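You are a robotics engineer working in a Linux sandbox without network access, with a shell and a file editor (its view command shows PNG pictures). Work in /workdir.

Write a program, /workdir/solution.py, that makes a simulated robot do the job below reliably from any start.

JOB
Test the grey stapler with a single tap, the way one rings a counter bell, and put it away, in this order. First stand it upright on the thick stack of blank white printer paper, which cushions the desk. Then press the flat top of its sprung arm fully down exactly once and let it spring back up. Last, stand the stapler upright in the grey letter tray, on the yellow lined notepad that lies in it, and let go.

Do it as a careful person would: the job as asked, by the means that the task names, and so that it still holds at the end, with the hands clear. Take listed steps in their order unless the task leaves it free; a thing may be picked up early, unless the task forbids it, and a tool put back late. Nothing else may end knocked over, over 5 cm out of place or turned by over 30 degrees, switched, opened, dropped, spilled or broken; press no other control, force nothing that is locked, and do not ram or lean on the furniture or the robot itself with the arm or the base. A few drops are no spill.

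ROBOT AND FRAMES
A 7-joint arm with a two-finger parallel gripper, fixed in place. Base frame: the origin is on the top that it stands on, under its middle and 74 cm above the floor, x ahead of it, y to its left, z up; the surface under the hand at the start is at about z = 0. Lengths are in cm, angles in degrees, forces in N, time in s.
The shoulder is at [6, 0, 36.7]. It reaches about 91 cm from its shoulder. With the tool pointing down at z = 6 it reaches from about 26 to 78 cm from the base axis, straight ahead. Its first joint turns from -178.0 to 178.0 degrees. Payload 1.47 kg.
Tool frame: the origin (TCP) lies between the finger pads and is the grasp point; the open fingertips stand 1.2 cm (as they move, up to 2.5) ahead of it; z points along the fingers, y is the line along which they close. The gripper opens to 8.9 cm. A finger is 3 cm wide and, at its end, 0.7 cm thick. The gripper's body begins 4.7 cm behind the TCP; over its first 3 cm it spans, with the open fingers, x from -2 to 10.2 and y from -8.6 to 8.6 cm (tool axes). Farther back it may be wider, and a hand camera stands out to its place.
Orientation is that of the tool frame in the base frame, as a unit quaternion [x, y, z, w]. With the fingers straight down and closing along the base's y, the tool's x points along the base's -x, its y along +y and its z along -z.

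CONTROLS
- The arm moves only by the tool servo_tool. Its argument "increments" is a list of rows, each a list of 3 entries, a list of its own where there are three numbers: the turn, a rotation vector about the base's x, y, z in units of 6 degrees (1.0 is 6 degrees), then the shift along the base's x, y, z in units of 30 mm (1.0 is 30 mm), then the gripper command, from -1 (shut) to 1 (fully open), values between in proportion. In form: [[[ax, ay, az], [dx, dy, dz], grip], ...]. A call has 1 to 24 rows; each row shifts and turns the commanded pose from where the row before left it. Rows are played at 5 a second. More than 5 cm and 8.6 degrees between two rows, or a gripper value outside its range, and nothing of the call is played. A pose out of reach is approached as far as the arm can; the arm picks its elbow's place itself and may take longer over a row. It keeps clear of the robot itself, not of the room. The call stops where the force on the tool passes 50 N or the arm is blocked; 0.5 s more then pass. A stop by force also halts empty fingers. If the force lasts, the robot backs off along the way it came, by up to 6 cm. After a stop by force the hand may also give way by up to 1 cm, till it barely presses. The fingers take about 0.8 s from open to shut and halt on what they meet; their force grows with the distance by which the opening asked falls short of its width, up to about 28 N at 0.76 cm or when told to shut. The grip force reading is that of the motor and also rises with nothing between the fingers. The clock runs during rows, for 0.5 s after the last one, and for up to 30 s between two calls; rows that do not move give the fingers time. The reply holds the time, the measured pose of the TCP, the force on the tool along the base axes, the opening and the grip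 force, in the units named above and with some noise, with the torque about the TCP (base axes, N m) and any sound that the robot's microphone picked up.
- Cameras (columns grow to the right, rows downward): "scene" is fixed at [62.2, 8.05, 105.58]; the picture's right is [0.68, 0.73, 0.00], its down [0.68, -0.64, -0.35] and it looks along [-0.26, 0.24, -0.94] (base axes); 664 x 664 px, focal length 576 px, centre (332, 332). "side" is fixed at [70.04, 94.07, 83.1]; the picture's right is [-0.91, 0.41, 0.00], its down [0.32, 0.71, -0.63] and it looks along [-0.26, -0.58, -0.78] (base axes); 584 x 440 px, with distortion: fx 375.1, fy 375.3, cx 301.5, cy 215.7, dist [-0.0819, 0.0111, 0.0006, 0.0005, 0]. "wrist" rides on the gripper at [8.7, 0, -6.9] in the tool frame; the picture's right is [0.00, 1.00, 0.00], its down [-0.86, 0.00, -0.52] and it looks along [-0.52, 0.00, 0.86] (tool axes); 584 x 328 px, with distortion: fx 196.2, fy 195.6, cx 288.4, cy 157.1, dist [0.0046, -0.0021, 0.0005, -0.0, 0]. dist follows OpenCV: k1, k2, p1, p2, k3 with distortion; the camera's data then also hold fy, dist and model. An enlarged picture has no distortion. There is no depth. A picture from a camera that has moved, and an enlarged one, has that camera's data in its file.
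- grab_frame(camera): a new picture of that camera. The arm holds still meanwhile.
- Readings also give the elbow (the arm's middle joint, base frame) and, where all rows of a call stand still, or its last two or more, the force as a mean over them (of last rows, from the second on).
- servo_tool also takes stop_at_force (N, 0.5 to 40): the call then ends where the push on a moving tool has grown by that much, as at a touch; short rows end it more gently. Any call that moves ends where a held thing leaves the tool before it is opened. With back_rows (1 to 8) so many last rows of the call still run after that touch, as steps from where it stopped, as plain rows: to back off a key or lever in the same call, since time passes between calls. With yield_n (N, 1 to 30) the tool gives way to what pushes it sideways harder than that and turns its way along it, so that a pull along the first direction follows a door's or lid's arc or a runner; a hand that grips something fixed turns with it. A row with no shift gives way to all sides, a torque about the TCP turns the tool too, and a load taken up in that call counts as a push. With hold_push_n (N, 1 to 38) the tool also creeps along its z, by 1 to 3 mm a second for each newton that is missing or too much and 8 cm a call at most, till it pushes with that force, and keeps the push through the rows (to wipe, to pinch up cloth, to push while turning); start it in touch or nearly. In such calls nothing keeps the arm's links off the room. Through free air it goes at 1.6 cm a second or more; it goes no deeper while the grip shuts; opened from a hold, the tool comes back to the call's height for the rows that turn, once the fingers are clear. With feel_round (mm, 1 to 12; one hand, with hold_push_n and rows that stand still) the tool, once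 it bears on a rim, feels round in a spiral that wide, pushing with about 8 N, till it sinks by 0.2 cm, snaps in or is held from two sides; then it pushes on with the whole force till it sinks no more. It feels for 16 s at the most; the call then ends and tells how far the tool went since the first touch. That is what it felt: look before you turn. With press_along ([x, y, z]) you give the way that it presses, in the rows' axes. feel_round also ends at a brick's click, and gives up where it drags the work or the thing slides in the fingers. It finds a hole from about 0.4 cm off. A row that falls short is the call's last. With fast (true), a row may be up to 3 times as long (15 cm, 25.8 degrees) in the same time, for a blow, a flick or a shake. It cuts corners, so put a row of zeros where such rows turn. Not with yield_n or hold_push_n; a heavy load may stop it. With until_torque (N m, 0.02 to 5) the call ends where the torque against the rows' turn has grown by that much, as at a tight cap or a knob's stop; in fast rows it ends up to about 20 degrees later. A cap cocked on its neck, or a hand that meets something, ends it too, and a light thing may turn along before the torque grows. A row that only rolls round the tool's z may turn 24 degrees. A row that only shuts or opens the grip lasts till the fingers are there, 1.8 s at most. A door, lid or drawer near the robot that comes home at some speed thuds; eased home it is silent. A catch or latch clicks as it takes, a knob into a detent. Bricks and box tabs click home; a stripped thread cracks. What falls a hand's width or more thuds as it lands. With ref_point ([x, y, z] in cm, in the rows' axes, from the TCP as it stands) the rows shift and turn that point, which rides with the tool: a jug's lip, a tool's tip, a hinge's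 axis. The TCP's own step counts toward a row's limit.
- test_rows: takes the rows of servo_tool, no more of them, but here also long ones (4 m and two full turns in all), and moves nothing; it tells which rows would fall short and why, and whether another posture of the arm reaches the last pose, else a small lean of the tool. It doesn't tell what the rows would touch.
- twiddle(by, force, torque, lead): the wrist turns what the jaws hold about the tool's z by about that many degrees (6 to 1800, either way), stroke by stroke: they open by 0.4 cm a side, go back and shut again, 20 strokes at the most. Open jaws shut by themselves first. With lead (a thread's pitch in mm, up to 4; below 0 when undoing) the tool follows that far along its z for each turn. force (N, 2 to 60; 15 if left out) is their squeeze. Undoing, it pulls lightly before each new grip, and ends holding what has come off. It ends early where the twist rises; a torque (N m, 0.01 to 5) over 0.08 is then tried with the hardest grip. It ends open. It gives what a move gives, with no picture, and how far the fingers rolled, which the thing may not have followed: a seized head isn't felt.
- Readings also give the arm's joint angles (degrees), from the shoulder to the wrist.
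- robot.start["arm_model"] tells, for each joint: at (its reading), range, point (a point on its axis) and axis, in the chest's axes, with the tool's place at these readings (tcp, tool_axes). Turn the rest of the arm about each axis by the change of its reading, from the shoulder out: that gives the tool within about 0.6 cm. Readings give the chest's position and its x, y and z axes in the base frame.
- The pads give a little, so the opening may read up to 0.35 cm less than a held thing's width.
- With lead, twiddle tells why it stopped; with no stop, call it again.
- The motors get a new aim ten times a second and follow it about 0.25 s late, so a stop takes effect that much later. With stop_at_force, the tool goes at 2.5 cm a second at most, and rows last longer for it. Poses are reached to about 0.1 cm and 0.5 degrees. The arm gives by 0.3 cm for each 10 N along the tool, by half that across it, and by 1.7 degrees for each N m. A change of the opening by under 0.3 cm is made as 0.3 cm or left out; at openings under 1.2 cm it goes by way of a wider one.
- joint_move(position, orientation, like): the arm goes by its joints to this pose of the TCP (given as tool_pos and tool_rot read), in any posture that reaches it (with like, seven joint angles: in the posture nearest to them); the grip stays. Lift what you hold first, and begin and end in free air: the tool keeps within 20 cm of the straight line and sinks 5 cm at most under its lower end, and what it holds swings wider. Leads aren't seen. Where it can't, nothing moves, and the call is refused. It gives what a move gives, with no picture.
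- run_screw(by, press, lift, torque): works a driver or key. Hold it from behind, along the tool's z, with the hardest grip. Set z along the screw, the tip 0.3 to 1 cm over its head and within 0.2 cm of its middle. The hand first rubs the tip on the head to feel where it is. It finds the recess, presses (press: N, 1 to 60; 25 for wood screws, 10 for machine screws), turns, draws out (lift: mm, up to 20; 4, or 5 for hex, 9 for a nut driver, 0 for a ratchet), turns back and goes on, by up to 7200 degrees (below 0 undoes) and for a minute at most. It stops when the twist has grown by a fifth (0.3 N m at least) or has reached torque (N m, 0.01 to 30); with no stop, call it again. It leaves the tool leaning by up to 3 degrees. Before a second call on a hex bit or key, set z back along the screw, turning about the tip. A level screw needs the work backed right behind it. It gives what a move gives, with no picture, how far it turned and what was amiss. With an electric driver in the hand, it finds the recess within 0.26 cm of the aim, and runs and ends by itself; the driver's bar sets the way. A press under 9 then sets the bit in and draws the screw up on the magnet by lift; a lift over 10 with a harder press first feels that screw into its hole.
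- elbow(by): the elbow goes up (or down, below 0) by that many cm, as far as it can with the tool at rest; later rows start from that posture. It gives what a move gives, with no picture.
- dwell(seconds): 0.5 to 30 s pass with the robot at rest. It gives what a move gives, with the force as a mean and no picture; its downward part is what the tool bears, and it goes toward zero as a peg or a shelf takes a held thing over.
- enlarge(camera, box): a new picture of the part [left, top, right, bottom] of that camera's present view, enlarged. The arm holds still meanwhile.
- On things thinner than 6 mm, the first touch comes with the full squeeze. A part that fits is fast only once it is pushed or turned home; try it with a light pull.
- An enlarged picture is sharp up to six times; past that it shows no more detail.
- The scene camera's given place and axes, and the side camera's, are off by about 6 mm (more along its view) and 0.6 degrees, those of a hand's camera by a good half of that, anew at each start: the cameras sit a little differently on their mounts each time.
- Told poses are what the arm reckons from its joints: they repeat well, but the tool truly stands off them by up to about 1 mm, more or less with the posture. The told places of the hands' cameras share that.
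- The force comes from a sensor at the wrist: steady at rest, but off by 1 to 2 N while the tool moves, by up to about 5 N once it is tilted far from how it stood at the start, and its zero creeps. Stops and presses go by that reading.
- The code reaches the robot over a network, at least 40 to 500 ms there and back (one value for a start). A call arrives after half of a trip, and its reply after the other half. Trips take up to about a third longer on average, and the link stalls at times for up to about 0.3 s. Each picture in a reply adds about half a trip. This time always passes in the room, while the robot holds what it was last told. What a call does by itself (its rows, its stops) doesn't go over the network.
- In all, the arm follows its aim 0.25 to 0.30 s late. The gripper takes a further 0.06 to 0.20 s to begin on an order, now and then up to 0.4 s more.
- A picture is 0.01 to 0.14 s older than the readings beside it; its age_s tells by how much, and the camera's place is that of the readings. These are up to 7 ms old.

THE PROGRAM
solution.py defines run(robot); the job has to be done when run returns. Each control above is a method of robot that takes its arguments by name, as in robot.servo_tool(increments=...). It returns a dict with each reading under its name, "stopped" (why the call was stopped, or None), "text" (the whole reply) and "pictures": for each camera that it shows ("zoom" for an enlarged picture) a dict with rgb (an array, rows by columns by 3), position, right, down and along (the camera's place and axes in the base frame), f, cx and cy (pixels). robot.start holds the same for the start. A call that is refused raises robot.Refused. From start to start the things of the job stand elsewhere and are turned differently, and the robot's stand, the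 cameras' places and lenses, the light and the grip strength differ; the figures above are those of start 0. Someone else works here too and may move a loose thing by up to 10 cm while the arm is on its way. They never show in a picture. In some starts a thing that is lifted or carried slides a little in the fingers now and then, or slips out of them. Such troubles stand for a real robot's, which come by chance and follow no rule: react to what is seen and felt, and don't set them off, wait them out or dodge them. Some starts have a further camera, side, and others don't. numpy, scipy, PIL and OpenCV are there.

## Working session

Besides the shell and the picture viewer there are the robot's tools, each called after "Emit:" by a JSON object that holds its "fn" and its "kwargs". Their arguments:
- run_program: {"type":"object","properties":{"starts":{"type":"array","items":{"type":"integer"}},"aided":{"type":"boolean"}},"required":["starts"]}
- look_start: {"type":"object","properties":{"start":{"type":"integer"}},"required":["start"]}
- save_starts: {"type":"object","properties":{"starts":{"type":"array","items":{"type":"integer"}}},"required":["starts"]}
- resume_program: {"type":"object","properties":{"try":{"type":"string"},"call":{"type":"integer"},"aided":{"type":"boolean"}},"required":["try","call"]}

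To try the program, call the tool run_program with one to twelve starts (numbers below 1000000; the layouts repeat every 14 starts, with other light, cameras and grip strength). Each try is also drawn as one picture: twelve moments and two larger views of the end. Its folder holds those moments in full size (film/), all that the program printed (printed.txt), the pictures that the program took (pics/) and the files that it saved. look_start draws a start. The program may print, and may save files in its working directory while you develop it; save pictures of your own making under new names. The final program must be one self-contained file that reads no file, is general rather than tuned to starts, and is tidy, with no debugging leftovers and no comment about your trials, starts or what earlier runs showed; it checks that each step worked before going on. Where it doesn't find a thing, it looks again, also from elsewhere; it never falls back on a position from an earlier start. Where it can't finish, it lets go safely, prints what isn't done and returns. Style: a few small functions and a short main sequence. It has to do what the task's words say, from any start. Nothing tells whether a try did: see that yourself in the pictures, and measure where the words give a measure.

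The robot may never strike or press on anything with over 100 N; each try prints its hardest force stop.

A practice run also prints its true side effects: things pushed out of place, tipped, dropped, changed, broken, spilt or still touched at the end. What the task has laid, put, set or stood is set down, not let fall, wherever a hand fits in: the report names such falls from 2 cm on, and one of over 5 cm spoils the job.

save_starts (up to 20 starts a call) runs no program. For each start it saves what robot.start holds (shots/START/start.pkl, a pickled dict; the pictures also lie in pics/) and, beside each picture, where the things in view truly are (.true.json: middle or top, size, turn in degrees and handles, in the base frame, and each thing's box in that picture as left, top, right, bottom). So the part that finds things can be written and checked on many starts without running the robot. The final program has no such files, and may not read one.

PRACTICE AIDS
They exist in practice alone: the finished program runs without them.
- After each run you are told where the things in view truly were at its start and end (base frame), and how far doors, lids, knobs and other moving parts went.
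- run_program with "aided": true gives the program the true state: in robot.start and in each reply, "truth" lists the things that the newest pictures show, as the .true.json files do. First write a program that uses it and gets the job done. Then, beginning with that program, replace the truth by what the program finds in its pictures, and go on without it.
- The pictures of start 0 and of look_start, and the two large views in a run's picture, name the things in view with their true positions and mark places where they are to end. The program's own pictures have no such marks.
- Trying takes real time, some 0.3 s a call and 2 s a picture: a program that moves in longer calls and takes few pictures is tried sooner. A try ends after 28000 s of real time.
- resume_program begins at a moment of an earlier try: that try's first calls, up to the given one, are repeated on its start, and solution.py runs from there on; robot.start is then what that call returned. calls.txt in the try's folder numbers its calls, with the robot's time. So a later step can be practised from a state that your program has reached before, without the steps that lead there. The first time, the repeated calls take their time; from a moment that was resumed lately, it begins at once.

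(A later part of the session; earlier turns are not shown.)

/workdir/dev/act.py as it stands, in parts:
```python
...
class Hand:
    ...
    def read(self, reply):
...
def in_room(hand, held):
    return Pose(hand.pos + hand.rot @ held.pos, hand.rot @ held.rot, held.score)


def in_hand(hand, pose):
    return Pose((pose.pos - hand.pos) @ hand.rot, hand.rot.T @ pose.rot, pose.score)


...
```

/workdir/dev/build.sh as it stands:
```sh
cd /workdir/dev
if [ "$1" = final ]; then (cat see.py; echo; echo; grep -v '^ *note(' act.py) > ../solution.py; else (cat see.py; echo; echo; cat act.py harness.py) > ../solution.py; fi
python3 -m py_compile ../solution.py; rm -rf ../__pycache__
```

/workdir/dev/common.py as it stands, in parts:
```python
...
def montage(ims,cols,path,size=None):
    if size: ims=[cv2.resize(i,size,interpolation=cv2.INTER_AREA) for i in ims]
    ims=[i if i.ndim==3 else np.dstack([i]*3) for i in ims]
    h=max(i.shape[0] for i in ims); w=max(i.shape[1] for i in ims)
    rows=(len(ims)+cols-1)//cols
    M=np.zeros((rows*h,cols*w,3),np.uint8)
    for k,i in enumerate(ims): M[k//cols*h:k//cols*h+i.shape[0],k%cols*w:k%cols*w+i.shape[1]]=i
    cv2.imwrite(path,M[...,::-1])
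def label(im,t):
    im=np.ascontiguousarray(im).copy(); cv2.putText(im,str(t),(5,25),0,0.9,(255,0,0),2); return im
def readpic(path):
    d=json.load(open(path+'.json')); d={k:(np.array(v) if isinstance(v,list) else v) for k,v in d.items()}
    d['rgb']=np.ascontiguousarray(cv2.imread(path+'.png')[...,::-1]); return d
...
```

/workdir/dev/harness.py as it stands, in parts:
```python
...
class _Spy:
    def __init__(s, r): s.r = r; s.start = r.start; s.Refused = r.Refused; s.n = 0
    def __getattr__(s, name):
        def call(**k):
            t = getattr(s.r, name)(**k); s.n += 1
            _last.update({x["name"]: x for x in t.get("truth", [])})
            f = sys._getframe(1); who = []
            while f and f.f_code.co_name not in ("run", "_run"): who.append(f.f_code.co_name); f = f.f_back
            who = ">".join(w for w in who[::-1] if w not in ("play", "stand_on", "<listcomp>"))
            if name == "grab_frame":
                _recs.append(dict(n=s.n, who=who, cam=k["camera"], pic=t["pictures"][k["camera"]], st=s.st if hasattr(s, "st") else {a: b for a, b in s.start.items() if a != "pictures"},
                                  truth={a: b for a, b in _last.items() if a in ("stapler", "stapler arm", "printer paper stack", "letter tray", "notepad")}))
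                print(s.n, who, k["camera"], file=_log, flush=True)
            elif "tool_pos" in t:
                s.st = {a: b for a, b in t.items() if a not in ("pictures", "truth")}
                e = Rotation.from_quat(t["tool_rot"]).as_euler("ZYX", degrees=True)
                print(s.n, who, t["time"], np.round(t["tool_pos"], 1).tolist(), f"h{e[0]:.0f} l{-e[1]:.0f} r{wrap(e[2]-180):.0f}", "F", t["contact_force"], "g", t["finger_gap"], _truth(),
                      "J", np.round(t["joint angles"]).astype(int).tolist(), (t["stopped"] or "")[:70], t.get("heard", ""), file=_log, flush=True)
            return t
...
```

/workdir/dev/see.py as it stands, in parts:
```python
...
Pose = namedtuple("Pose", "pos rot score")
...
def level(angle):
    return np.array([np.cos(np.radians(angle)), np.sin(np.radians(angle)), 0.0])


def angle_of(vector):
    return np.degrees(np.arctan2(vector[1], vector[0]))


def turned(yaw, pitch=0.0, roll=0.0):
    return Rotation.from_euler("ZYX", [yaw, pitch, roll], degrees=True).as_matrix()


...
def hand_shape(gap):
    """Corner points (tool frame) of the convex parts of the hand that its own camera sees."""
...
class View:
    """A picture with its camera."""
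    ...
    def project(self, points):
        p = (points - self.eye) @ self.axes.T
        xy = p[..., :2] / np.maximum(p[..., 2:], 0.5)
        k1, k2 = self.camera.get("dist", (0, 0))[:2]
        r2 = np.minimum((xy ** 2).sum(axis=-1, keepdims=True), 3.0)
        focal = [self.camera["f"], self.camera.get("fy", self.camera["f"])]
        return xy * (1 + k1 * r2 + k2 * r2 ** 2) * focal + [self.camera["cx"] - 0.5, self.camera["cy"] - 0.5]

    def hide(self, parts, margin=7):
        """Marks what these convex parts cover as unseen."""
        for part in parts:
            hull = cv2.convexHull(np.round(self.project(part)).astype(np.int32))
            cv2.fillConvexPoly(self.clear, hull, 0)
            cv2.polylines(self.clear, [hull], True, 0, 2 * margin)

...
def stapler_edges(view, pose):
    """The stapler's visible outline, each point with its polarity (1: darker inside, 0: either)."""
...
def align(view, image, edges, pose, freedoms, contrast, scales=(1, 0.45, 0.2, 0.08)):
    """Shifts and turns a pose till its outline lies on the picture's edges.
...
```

```bash
cd /workdir; cat dev/act.py; cat dev/common.py
```

```text
OPEN, AROUND, SHUT = 8.9, 6.0, 0.0   # finger openings
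GRIP_HEIGHT = 4.2                    # of the grasp point over the stapler's foot
TAP_SPOT = np.array([4.0, 0.0, 5.6])  # the flat top of the arm, in the stapler's axes
FINGERTIP = 2.6                      # of shut fingers, ahead of the TCP
LOW, HIGH = 3.2, 8.6                 # carrying heights of the foot: over the desk, over the tray's wall
SURE, LIKELY = 0.45, 0.3             # scores of a fit


class Unfinished(Exception):
    pass


def bearing(point):
    return angle_of(point - SHOULDER)


def distance(point, other=SHOULDER):
    return np.linalg.norm((point - other)[:2])


def tool_axes(heading, lean=0.0, roll=0.0):
    """Fingers down, the camera's side toward heading, the fingertips leaning that way."""
    return turned(heading, -lean, 180 + roll)


class Hand:
    """The arm with its gripper and its camera."""

    def __init__(self, robot):
        self.robot = robot
        self.opening = OPEN
        self.camera_error = np.zeros(3)
        self.heading = bearing(np.array(robot.start["tool_pos"])) - robot.start["joint angles"][6]
        self.read(robot.start)

    def read(self, reply):
        self.reply = reply
        self.pos = np.array(reply["tool_pos"], float)
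        self.rot = Rotation.from_quat(reply["tool_rot"]).as_matrix()
        self.gap = reply["finger_gap"]
        yaw, pitch, roll = Rotation.from_matrix(self.rot).as_euler("ZYX", degrees=True)
        self.heading += wrap(yaw - self.heading)
        self.lean, self.roll = -pitch, wrap(roll - 180)

    def row(self, shift=(0, 0, 0), turn=(0, 0, 0)):
        return [[float(a) / 6 for a in turn], [float(s) / 3 for s in shift], 2 * self.opening / OPEN - 1]

    def play(self, rows, **options):
        self.read(self.robot.servo_tool(increments=rows, **options))

    def move(self, pos, heading=None, lean=None, roll=0.0, speed=15.0, **options):
        """Goes straight to a pose; tells whether it got there."""
        start = np.array([self.heading, self.lean, self.roll])
        end = np.array([self.heading if heading is None else heading, self.lean if lean is None else lean, roll])
        count = int(max(np.linalg.norm(pos - self.pos) * 5 / speed, np.linalg.norm(end - start) / 7)) + 1
        axes = [tool_axes(*a) for a in np.linspace(start, end, count + 1)]
        rows = [self.row((pos - self.pos) / count, Rotation.from_matrix(b @ a.T).as_rotvec(degrees=True))
                for a, b in zip(axes, axes[1:])]
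        for first in range(0, count, 24):
            self.play(rows[first:first + 24], **options)
            if self.reply["stopped"]:
                return False
        return np.linalg.norm(pos - self.pos) < 0.8 and abs(end[0] - self.heading) < 3

    def rise(self, height):
        if self.pos[2] < height - 0.5:
            self.move(np.append(self.pos[:2], height), roll=self.roll)

    def grip(self, opening):
        if opening != self.opening:
            self.opening = opening
            self.play([self.row()])

    def holds(self):
        return self.opening == SHUT and 3.0 < self.gap < 4.1

    def look(self, camera="wrist"):
        view = View(self.robot.grab_frame(camera=camera)["pictures"][camera])
        if camera == "wrist":
            view.eye = view.eye - self.rot @ self.camera_error
            view.hide([part @ self.rot.T + self.pos for part in hand_shape(self.gap)])
        return view

    def cameras(self):
        return [c for c in ("scene", "side", "wrist") if c in self.robot.start["pictures"]]

    def work_area(self):
        """Where the scene camera's axis meets the desk."""
        camera = self.robot.start["pictures"]["scene"]
        return camera["position"] - camera["along"] * camera["position"][2] / camera["along"][2]

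    def look_down_on(self, point, height=20.0, heading=None):
        """Takes the open hand to where its camera has a good view of a point."""
        lean = np.clip(distance(point) - 50, 0, 30)
        heading = bearing(point) if heading is None else heading
        self.rise(min(height, 18))
        self.grip(max(self.opening, AROUND))
        self.move(np.append((point + (1.7 - lean / 3) * level(heading))[:2], height), heading, lean)
        return self.look()


def upright(stapler):
    return stapler.rot[2, 2] > 0.9


def body(stapler):
    return [np.vstack([COVER, FOOT]) @ stapler.rot.T + stapler.pos]


def margin_on(sheet, place, points):
    """How far inside a sheet's outline the points lie; below zero, outside."""
    return ([sheet.length / 2, sheet.width / 2] - np.abs((np.atleast_2d(points) - place.pos) @ place.rot)[:, :2]).min()


def top_under(desk, point):
    return max([s.top for s in (PAPER, PAD) if s in desk and margin_on(s, desk[s], point) > 0], default=0.0)


def spot_thing(view, desk, thing, centre, radius, rolls=(0,)):
    """The best fit of a thing in one picture, or None."""
    if thing != STAPLER:
        if STAPLER in desk:
            view.hide(body(desk[STAPLER]), 4)
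        fits = find_sheet(view, thing, centre, radius)
    else:
        fits = find_stapler(view, np.append(centre[:2], top_under(desk, centre)), radius, rolls)
        if fits and top_under(desk, fits[0].pos) != top_under(desk, centre):
            fits = find_stapler(view, np.append(fits[0].pos[:2], top_under(desk, fits[0].pos)), 4, rolls)
    return fits[0] if fits and fits[0].score > LIKELY else None


def guesses(hand, desk, thing, rolls):
    """Places where a thing may be: where it was, then what the cameras show with the arm in several places."""
    if thing in desk:
        yield desk.pop(thing)
    centre = hand.work_area()
    outward = level(bearing(centre))
    for swing in (None, 35, -35, 0):
        if swing is not None:
            hand.look_down_on(SHOULDER + 45 * outward @ turned(swing), 34)
        fits = [spot_thing(hand.look(camera), desk, thing, centre, 55, rolls) for camera in hand.cameras()]
        yield from sorted((f for f in fits if f and 22 < distance(f.pos) < 100), key=lambda f: -f.score)


def locate(hand, desk, thing, rolls=(0,)):
    """Finds a thing and confirms it from close by."""
    for guess in guesses(hand, desk, thing, rolls):
        seen = spot_thing(hand.look_down_on(guess.pos), desk, thing, guess.pos, 14, rolls)
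        if seen and distance(seen.pos, guess.pos) > 5:
            seen = spot_thing(hand.look_down_on(seen.pos), desk, thing, seen.pos, 5, rolls)
        if seen and seen.score > SURE:
            desk[thing] = seen
            return seen
    raise Unfinished(f"the {NAMES[thing]} was not found")


def still_there(hand, desk, tolerance):
    """Looks at the stapler from where the hand is; tells whether it stands where it was last seen."""
    before = desk[STAPLER]
    seen = spot_thing(hand.look(), desk, STAPLER, before.pos, 11)
    if not seen or seen.score < SURE:
        return False
    desk[STAPLER] = seen
    return distance(seen.pos, before.pos) < tolerance and abs(seen.rot[:, 0] @ before.rot[:, 1]) < 0.1


def axis_heading(pose, toward):
    return toward + wrap(angle_of(pose.rot[:, 0]) - toward, 180)


def pad_plan(pad):
    """The least lean that reaches the pad; with it, how far short of the middles to grip and to set down."""
    heading = bearing(pad.pos) + wrap(angle_of(pad.rot[:, 1]) - bearing(pad.pos), 180)
    for effort in np.linspace(0.3, 1, 15):
        lean, grip_short, short = 42 * effort, 1.5 * effort, 2.3 * max(2 * effort - 1, 0)
        spot = pad.pos - short * level(heading)
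        wrist = spot - grip_short * level(heading) + GRIP_HEIGHT * UP - tool_axes(heading, lean) @ [7.6, 0, 24.7]
        if np.linalg.norm(wrist - SHOULDER) < 63:
            break
    return lean, grip_short, spot, heading


def paper_plan(paper, pad):
    """The middle of the stack, with the stapler along it and turned a little toward the tray."""
    along = axis_heading(paper, bearing(pad.pos))
    return 0.0, 0.0, paper.pos, along + np.clip(bearing(pad.pos) - along, -25, 25)


def plan(desk, sheet):
    return pad_plan(desk[PAD]) if sheet is PAD else paper_plan(desk[PAPER], desk[PAD])


def in_room(hand, held):
    return Pose(hand.pos + hand.rot @ held.pos, hand.rot @ held.rot, held.score)


def in_hand(hand, pose):
    return Pose((pose.pos - hand.pos) @ hand.rot, hand.rot.T @ pose.rot, pose.score)


def pick_up(hand, desk, lean, short):
    """Grips the stapler by the sides of its cover; gives its pose in the tool's axes, or None."""
    for _ in range(4):
        stapler = desk[STAPLER]
        heading = axis_heading(stapler, bearing(stapler.pos))
        back = -short * level(heading)
        grasp = stapler.pos + back + (GRIP_HEIGHT + 0.13 * back @ stapler.rot[:, 0]) * UP
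        hand.rise(grasp[2] + 5.5)
        hand.grip(AROUND)
        if not hand.move(grasp + 5.5 * UP, heading, lean) or not still_there(hand, desk, 0.5):
            continue
        down = hand.move(grasp, speed=1.5, stop_at_force=2.5)
        if not (still_there(hand, desk, 0.8) and down):
            continue
        hand.grip(SHUT)
        if hand.holds():
            return settle_in_hand(hand, desk[STAPLER])
        hand.grip(AROUND)
    return None


def settle_in_hand(hand, stapler):
    """The fingers have centred the stapler, which shows how far the hand's camera is off sideways."""
    seen = fit_stapler(hand.look(), stapler, 1.2, 6)
    held = in_hand(hand, seen if seen.score > SURE else stapler)
    if seen.score > SURE:
        hand.camera_error[1] += held.pos[1]
    square = turned(axis_heading(Pose(0, hand.rot, 0), angle_of(stapler.rot[:, 0])))
    return Pose(held.pos * [1, 0, 1], hand.rot.T @ square, held.score)


def check_hold(view, hand, held):
    """The stapler's pose in the fingers, where it may have slid or pivoted."""
    freedoms = [[*level(hand.heading) * 1.2, 0, 0, 0], [0, 0, 1.2, 0, 0, 0], [0, 0, 0, *hand.rot[:, 1] * 9]]
    fits = []
    for pitch, sink in product((0, -14, 14), (0, 1.3)):
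        start = in_room(hand, Pose(turned(0, pitch) @ held.pos, turned(0, pitch) @ held.rot, 0))
        start = start._replace(pos=start.pos - sink * UP)
        fits.append(align(view, view.light, stapler_edges, start, freedoms, 0.1, (1, 0.6, 0.3, 0.15, 0.07)))
    best = max(fits, key=lambda p: p.score)
    return in_hand(hand, best) if best.score > LIKELY else held


def near_tray_wall(desk, points):
    return -6.0 < max(margin_on(PAD, desk[PAD], p) for p in points) and margin_on(PAD, desk[PAD], points) < 2.0


def carry(hand, desk, held, pos, heading, lean):
    """Takes the held stapler over a place: low above the desk, higher where it passes the tray's wall."""
    way = np.linspace([*hand.pos[:2], hand.heading, hand.lean], [*pos[:2], heading, lean], 25)
    feet = [(FOOT @ held.rot.T + held.pos) @ tool_axes(*w[2:]).T + [*w[:2], 0] for w in way]
    high = [k for k, foot in enumerate(feet) if near_tray_wall(desk, foot[::3])]
    stops = [(0, LOW), (24, LOW)]
    if high:
        first, last = max(high[0] - 1, 0), min(high[-1] + 1, 24)
        stops = [(0, LOW), (first, LOW)] * (first > 0) + [(first, HIGH), (last, HIGH)] + [(24, HIGH)] * (last < 24)
    for k, height in stops:
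        there = hand.move(np.append(way[k, :2], height - feet[k][:, 2].min()), *way[k, 2:], speed=10)
        if not (there and hand.holds()):
            return False
    return True


def tool_over(held, spot, heading):
    """The tool's place and lean that stand the held stapler level on a spot."""
    up = held.rot[:, 2]
    lean = np.degrees(np.arctan2(up[0], -up[2]))
    return spot - tool_axes(heading, lean) @ held.pos, heading, lean


def lower(hand, pos):
    """Goes down till the stapler touches; tells whether that was at the expected height."""
    if not hand.move(pos + 1.2 * UP, speed=2.5, stop_at_force=3):
        return False
    for _ in range(3):
        arrived = hand.move(pos - 0.8 * UP, speed=1.0, stop_at_force=2)
        if arrived or hand.pos[2] < pos[2] + 0.5:
            return not arrived
    return False


def deliver(hand, desk, sheet, held):
    """Carries the stapler to a sheet and lets go once it stands there."""
    for _ in range(5):
        spot, heading = plan(desk, sheet)[2:]
        pos, heading, lean = tool_over(held, spot, heading)
        if not carry(hand, desk, held, pos, heading, lean) and not hand.holds():
            break
        view = hand.look()
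        held = check_hold(view, hand, held)
        desk[STAPLER] = in_room(hand, held)
        seen = spot_thing(view, desk, sheet, desk[sheet].pos, 12)
        note("deliver", held, seen)
        if seen and seen.score > SURE and distance(seen.pos, desk[sheet].pos) > 1.2:
            desk[sheet] = seen
            continue
        pos, heading, lean = tool_over(held, spot, heading)
        if distance(pos, hand.pos) > 1.0 or abs(lean - hand.lean) > 3:
            continue
        if lower(hand, pos) and hand.holds():
            desk[STAPLER] = in_room(hand, held)
            hand.grip(AROUND)
            return True
    desk[STAPLER] = in_room(hand, held)
    let_go(hand)
    return False


def let_go(hand):
    """Lowers what is held till it rests, opens the fingers and lifts the hand clear."""
    if hand.opening == SHUT and hand.gap > 0.5:
        hand.move(np.append(hand.pos[:2], 3.0), speed=2.0, stop_at_force=2.5)
    hand.grip(AROUND)
    hand.rise(18)


def stands_on(hand, desk, sheet):
    """Looks whether the stapler stands upright with its whole foot on a sheet."""
    stapler = locate(hand, desk, STAPLER, ANY_SIDE)
    place = locate(hand, desk, sheet)
    return upright(stapler) and margin_on(sheet, place, FOOT @ stapler.rot.T + stapler.pos) > -0.3


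def stand_on(hand, desk, sheet):
    for _ in range(6):
        if not upright(locate(hand, desk, STAPLER, ANY_SIDE)):
            raise Unfinished("the stapler lies on its side")
        held = pick_up(hand, desk, *plan(desk, sheet)[:2])
        if held and deliver(hand, desk, sheet, held) and stands_on(hand, desk, sheet):
            return
    raise Unfinished(f"the stapler could not be stood on the {NAMES[sheet]}")


def tap(hand, desk):
    """Presses the arm to its stop and lifts the fingers again in one stroke."""
    for _ in range(4):
        stapler = desk[STAPLER]
        over = stapler.pos + stapler.rot @ TAP_SPOT + (FINGERTIP + 1.0) * UP
        hand.move(over + 4 * UP, axis_heading(stapler, bearing(stapler.pos)), 0)
        hand.grip(SHUT)
        hand.move(over)
        if not still_there(hand, desk, 0.6):
            continue
        stroke = 0.3 * stapler.rot[:, 0] - UP
        hand.play([hand.row(0.3 * stroke)] * 12 + [hand.row(-1.5 * stroke)] * 3, stop_at_force=11, back_rows=3)
        note(hand.reply["text"])
        return
    raise Unfinished("the stapler's arm could not be pressed")


def run(robot):
    hand, desk = Hand(robot), {}
    try:
        locate(hand, desk, PAD)
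        locate(hand, desk, PAPER)
        stand_on(hand, desk, PAPER)
        tap(hand, desk)
        stand_on(hand, desk, PAD)
    except (Unfinished, robot.Refused) as reason:
        let_go(hand)
        print("Not done:", reason)
import json,pickle,numpy as np,cv2,glob,os
def load(s): return pickle.load(open(f'/workdir/shots/{s}/start.pkl','rb'))
def truth(s):
    out={}
    for f in glob.glob(f'/workdir/shots/{s}/pics/*.true.json'):
        for t in json.load(open(f))['things']: out.setdefault(t['name'],t)
    return out
def montage(ims,cols,path,size=None):
    if size: ims=[cv2.resize(i,size,interpolation=cv2.INTER_AREA) for i in ims]
    ims=[i if i.ndim==3 else np.dstack([i]*3) for i in ims]
    h=max(i.shape[0] for i in ims); w=max(i.shape[1] for i in ims)
    rows=(len(ims)+cols-1)//cols
    M=np.zeros((rows*h,cols*w,3),np.uint8)
    for k,i in enumerate(ims): M[k//cols*h:k//cols*h+i.shape[0],k%cols*w:k%cols*w+i.shape[1]]=i
    cv2.imwrite(path,M[...,::-1])
def label(im,t):
    im=np.ascontiguousarray(im).copy(); cv2.putText(im,str(t),(5,25),0,0.9,(255,0,0),2); return im
def readpic(path):
    d=json.load(open(path+'.json')); d={k:(np.array(v) if isinstance(v,list) else v) for k,v in d.items()}
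    d['rgb']=np.ascontiguousarray(cv2.imread(path+'.png')[...,::-1]); return d
def proj(p,P):
    d=np.asarray(P,float)-p['position']; z=d@p['along']
    x=(d@p['right'])/z;y=(d@p['down'])/z
    if 'dist' in p:
        k1,k2,p1,p2,k3=p['dist'];r2=x*x+y*y;g=1+k1*r2+k2*r2*r2
        x,y=x*g+2*p1*x*y+p2*(r2+2*x*x),y*g+p1*(r2+2*y*y)+2*p2*x*y
    return np.stack([p['cx']+p['f']*x-.5,p['cy']+p.get('fy',p['f'])*y-.5],-1)
def rect(p,o,ex,ey,xr,yr,s,grid=1):
    xs=np.arange(xr[0],xr[1],1/s);ys=np.arange(yr[1],yr[0],-1/s)
    X,Y=np.meshgrid(xs,ys);P=np.array(o)+X[...,None]*np.array(ex)+Y[...,None]*np.array(ey)
    u=proj(p,P).astype(np.float32);im=cv2.remap(p['rgb'],u[...,0],u[...,1],cv2.INTER_CUBIC)
    if grid:
        ov=im.copy()
        for x in range(xr[0],xr[1],grid):
            cv2.line(ov,(int((x-xr[0])*s),0),(int((x-xr[0])*s),9999),(255,0,0),1);cv2.putText(ov,str(x),(int((x-xr[0])*s)+2,12),0,.4,(0,0,255))
        for y in range(yr[0],yr[1],grid):
            cv2.line(ov,(0,int((yr[1]-y)*s)),(9999,int((yr[1]-y)*s)),(255,0,0),1);cv2.putText(ov,str(y),(2,int((yr[1]-y)*s)-2),0,.4,(0,0,255))
        im=cv2.addWeighted(im,.6,ov,.4,0)
    return im
def draw(v,rgb,pose,edges,col=(255,0,0)):
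    P,N,pol=edges(v,pose)
    for u in v.project(P): cv2.circle(rgb,(int(round(u[0])),int(round(u[1]))),1,col,-1)
    u=v.project(pose.pos);cv2.putText(rgb,'%.2f'%pose.score,(int(u[0]),int(u[1])),0,.6,col,2)
```

```bash
cd /workdir; ls runs/008_start1 runs/008_start1/pics | head -100; cat runs/008_start1/calls.txt | head -30
```

```text
runs/008_start1:
calls.txt
film
film.png
log.txt
pics
printed.txt
recs.pkl
solution.py

runs/008_start1/pics:
000_scene.json
000_scene.png
000_side.json
000_side.png
000_wrist.json
000_wrist.png
001_scene.json
001_scene.png
002_side.json
002_side.png
003_wrist.json
003_wrist.png
006_wrist.json
006_wrist.png
007_scene.json
007_scene.png
008_side.json
008_side.png
009_wrist.json
009_wrist.png
011_wrist.json
011_wrist.png
012_scene.json
012_scene.png
013_side.json
013_side.png
014_wrist.json
014_wrist.png
017_wrist.json
017_wrist.png
020_wrist.json
020_wrist.png
023_wrist.json
023_wrist.png
025_wrist.json
025_wrist.png
029_wrist.json
029_wrist.png
032_wrist.json
032_wrist.png
035_wrist.json
035_wrist.png
039_wrist.json
039_wrist.png
043_wrist.json
043_wrist.png
049_wrist.json
049_wrist.png
051_wrist.json
051_wrist.png
054_wrist.json
054_wrist.png
056_wrist.json
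056_wrist.png
059_wrist.json
059_wrist.png
067_wrist.json
067_wrist.png
069_wrist.json
069_wrist.png
074_wrist.json
074_wrist.png
077_wrist.json
077_wrist.png
081_wrist.json
081_wrist.png
084_wrist.json
084_wrist.png
1 0.1 s grab_frame
2 0.6 s grab_frame
3 1.2 s grab_frame
4 6.3 s servo_tool
5 6.5 s grab_frame
6 6.7 s grab_frame
7 7.3 s grab_frame
8 7.9 s grab_frame
9 11.2 s servo_tool
10 11.3 s grab_frame
11 11.5 s grab_frame
12 12.7 s grab_frame
13 13.8 s grab_frame
14 17.5 s servo_tool
15 17.7 s grab_frame
16 19.4 s servo_tool
17 22.0 s servo_tool
18 22.1 s grab_frame
19 26.7 s servo_tool
20 26.9 s grab_frame
21 28.4 s servo_tool
22 28.5 s grab_frame
23 29.6 s servo_tool
24 32.6 s servo_tool
25 32.8 s grab_frame
26 33.8 s servo_tool
27 34.6 s servo_tool
28 34.7 s grab_frame
29 35.8 s servo_tool
30 37.5 s servo_tool
```

```bash
cd /workdir/dev; python3 -c "
from common import *
ims=[label(readpic(f'../runs/008_start1/pics/{n:03d}_wrist')['rgb'],n) for n in (23,25,29,32,35,39,59,74)]
montage(ims,2,'/tmp/m.png',(876,492))"
```

```text
(no output)
```

View /tmp/m.png

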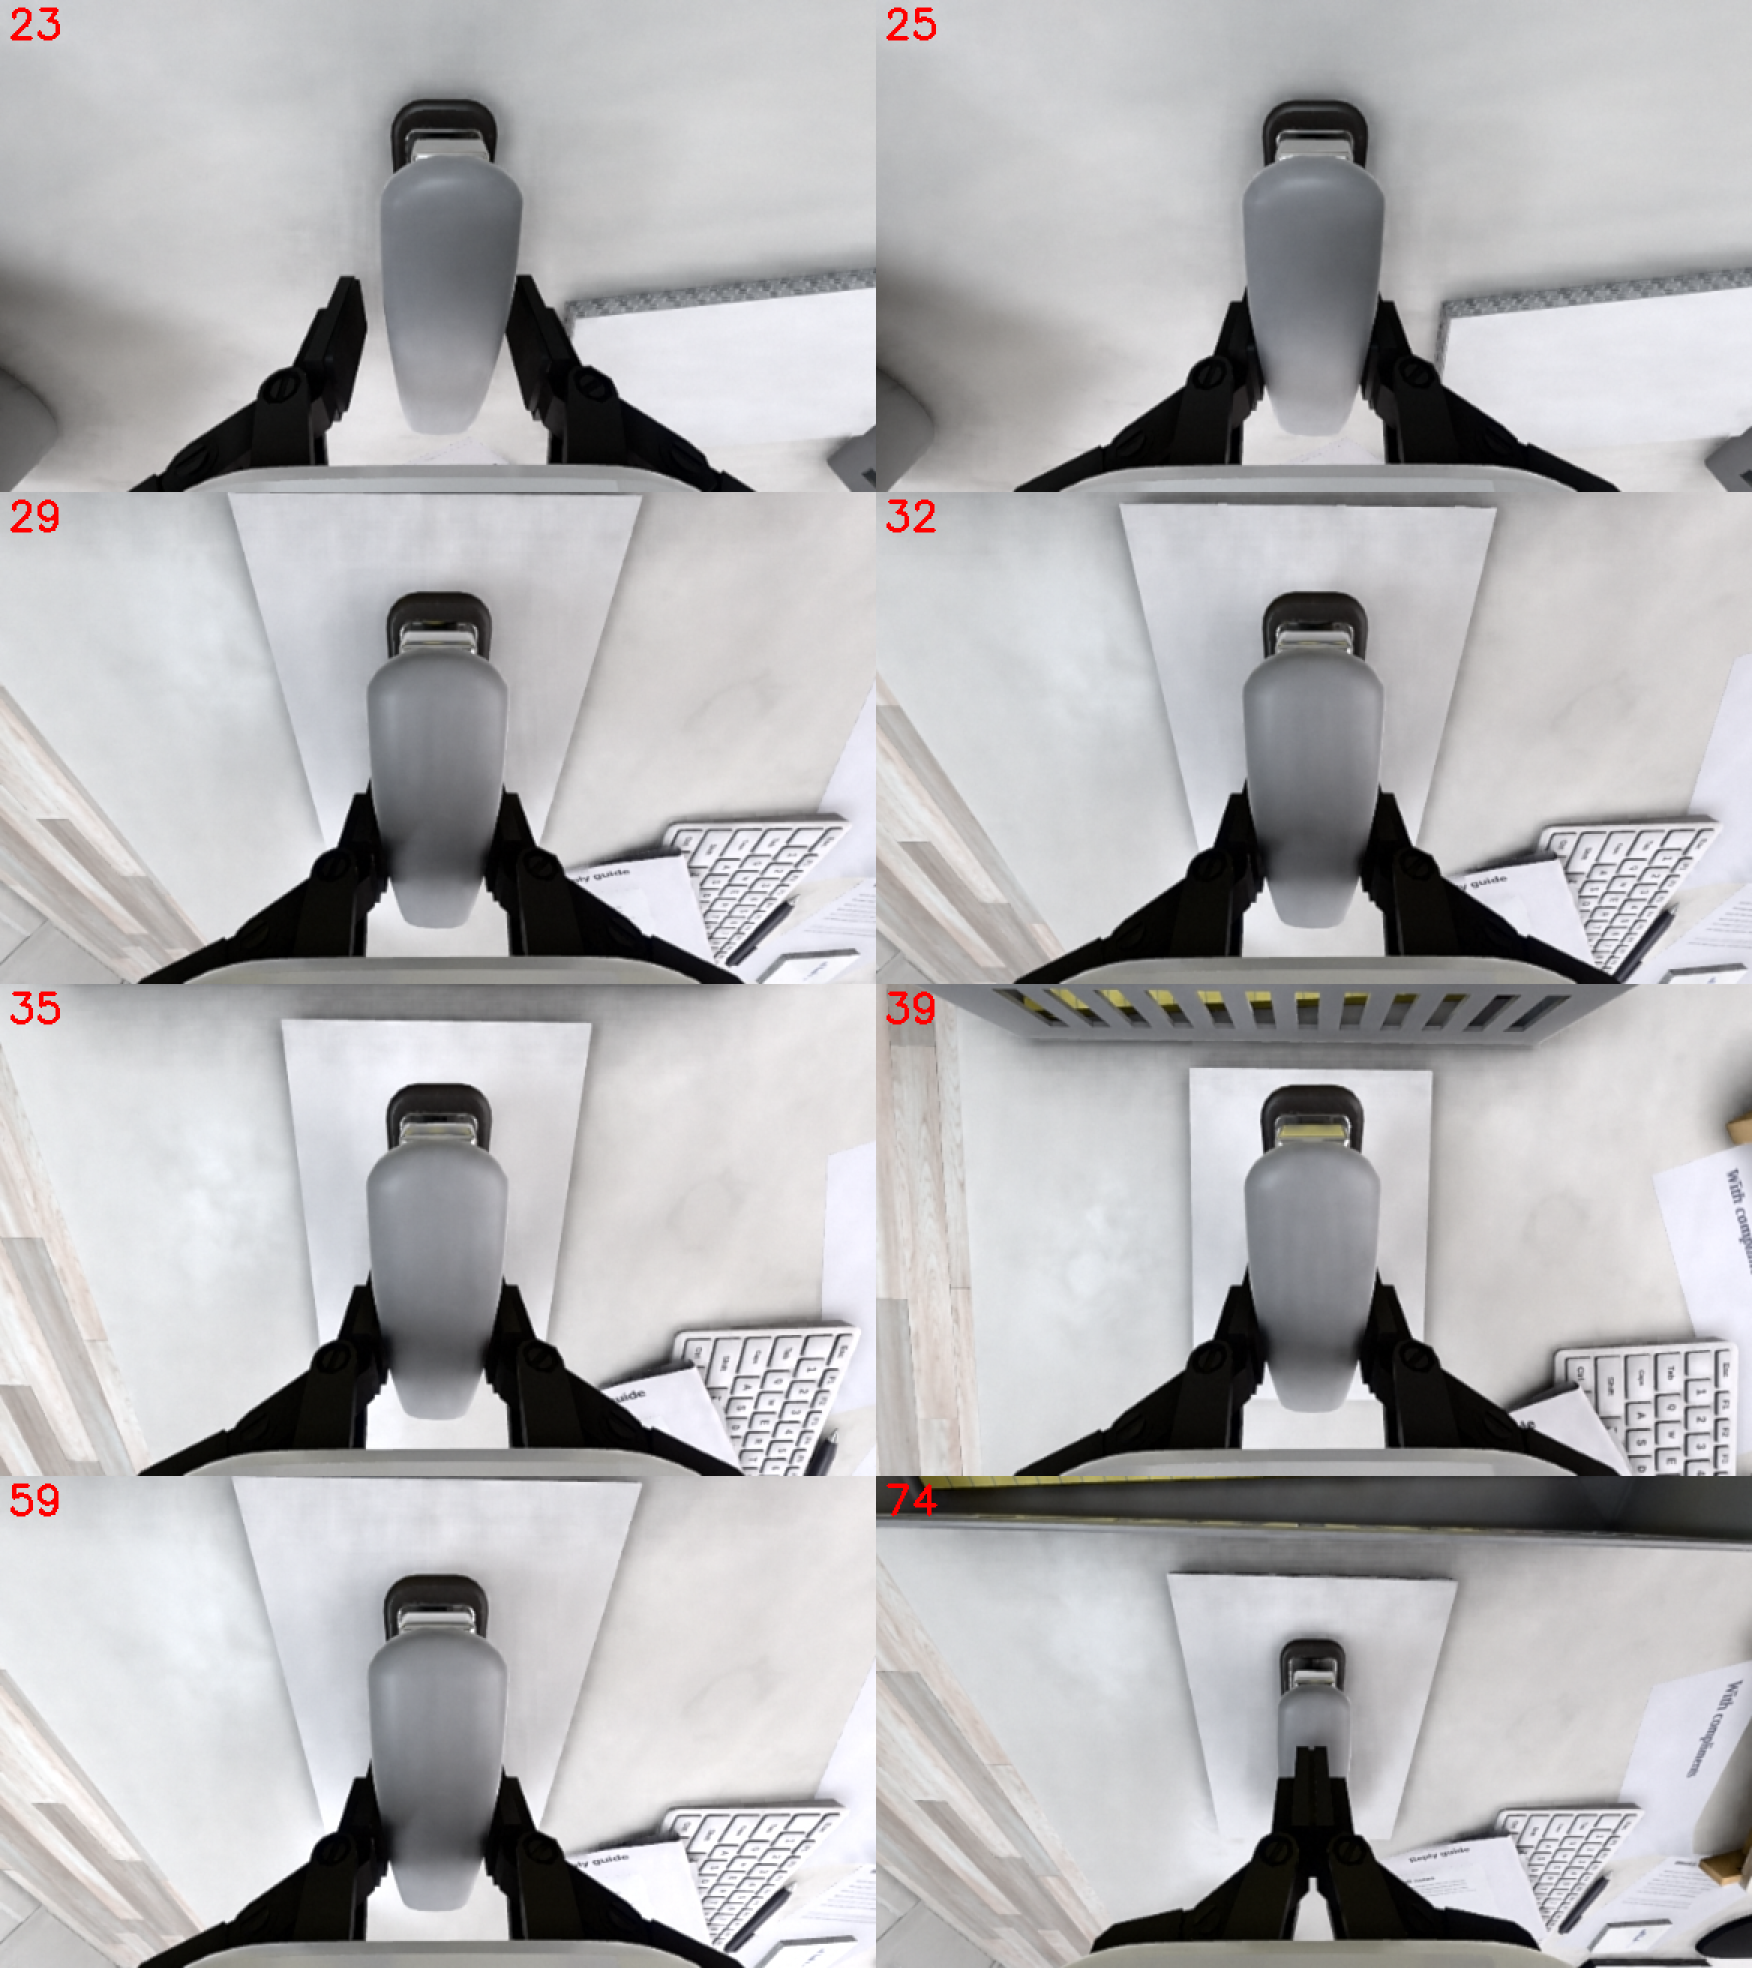

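```bash
cd /workdir/dev; python3 - <<'E'
import re
s=open('harness.py').read()
s=s.replace('s.Refused = r.Refused; s.n = 0','s.Refused = r.Refused; s.n = 0; s.st = {a: b for a, b in r.start.items() if a not in ("pictures", "truth")}')
s=s.replace('st=s.st if hasattr(s, "st") else {a: b for a, b in s.start.items() if a != "pictures"}','st=s.st')
open('harness.py','w').write(s)
E
cat > t1.py <<'E'
from common import *
exec(open('see.py').read()); exec(open('act.py').read())
class H: pass
ims=[]
for n,g,sp,yaw in ((25,3.51,(24.4,29.5,0),126),(29,3.51,(44,33.9,3.2),45),(59,3.51,(43.9,34,3.2),46)):
    p=readpic(f'../runs/008_start1/pics/{n:03d}_wrist'); 
    v=View(p)
    # tool pose from camera
    Ct=np.array([[0,1,0],[-.86,0,-.52],[-.52,0,.86]]);U,_,Vt=np.linalg.svd(Ct);Ct=U@Vt
    rot=v.axes.T@Ct; pos=v.eye-rot@[8.7,0,-6.9]
    print(pos,Rotation.from_matrix(rot).as_euler('ZYX',degrees=True))
    h=H();h.pos=pos;h.rot=rot;h.heading=angle_of(rot[:,0])
    v.hide([q@rot.T+pos for q in hand_shape(g)])
    held=Pose(np.array([0,0,4.25]),turned(0,0,180),0)
    pose=in_room(h,held)
    fr=[[*level(h.heading) * 1.2, 0, 0, 0], [0, 0, 1.2, 0, 0, 0], [0, 0, 0, *rot[:, 1] * 9]]
    for start in (0,-14):
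        st=in_room(h,Pose(turned(0,start)@held.pos,turned(0,start)@held.rot,0))
        f=align(v,v.light,stapler_edges,st,fr,0.1,(1,.6,.3,.15,.07))
        q=in_hand(h,f);print(start,q.pos,Rotation.from_matrix(q.rot).as_euler('ZYX',degrees=True),q.score)
        rgb=p['rgb'].copy(); rgb[v.clear==0]=rgb[v.clear==0]//2+np.array([0,60,0],np.uint8)
        big=cv2.resize(rgb,None,fx=3,fy=3,interpolation=cv2.INTER_CUBIC)
        for P,c in ((pose,(0,0,255)),(f,(255,0,0))):
            for u in v.project(stapler_edges(v,P)[0]): cv2.circle(big,(int(u[0]*3+1),int(u[1]*3+1)),2,c,-1)
        ims.append(big[100:,550:1200])
montage(ims,3,'/tmp/m.png')
E
python3 t1.py
```

```text
[24.30328937 29.37266016  4.42400732] [1.26872939e+02 9.35349306e-02 1.79834776e+02]
0 [4.04825592e-02 2.27857573e-03 3.41599572e+00] [ 1.01049528e-04 -6.05204125e+00  1.79999981e+02] 0.3233046226132331
-14 [-1.25987231e+00  6.05362686e-04  3.86624564e+00] [-3.58525164e-05 -1.18851603e+01 -1.79999996e+02] 0.33827201853355854
[43.73256394 33.88069306  7.59192264] [ 4.58002074e+01  1.41249725e-01 -1.79768745e+02]
0 [-2.50801918e-01  1.54498495e-03  4.71814921e+00] [ 1.48407476e-04 -3.93732283e+00  1.79999816e+02] 0.48935971250697313
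-14 [-1.69052032 -0.00440462  3.13500667] [ 2.34183485e-04 -1.86797894e+01  1.79999768e+02] 0.2879146618896361
[43.70303419 33.89460748  7.63523119] [  46.20694054   -0.22939322 -179.82615057]
0 [-1.16032686e-01  1.28494161e-03  4.77465504e+00] [ 1.91375586e-04 -5.62462941e+00 -1.79999997e+02] 0.5270048870427345
-14 [-5.76674527e-01 -1.35259627e-03  3.76565490e+00] [ 2.66184476e-04 -2.18069856e+01  1.80000000e+02] 0.26991355386496685
```

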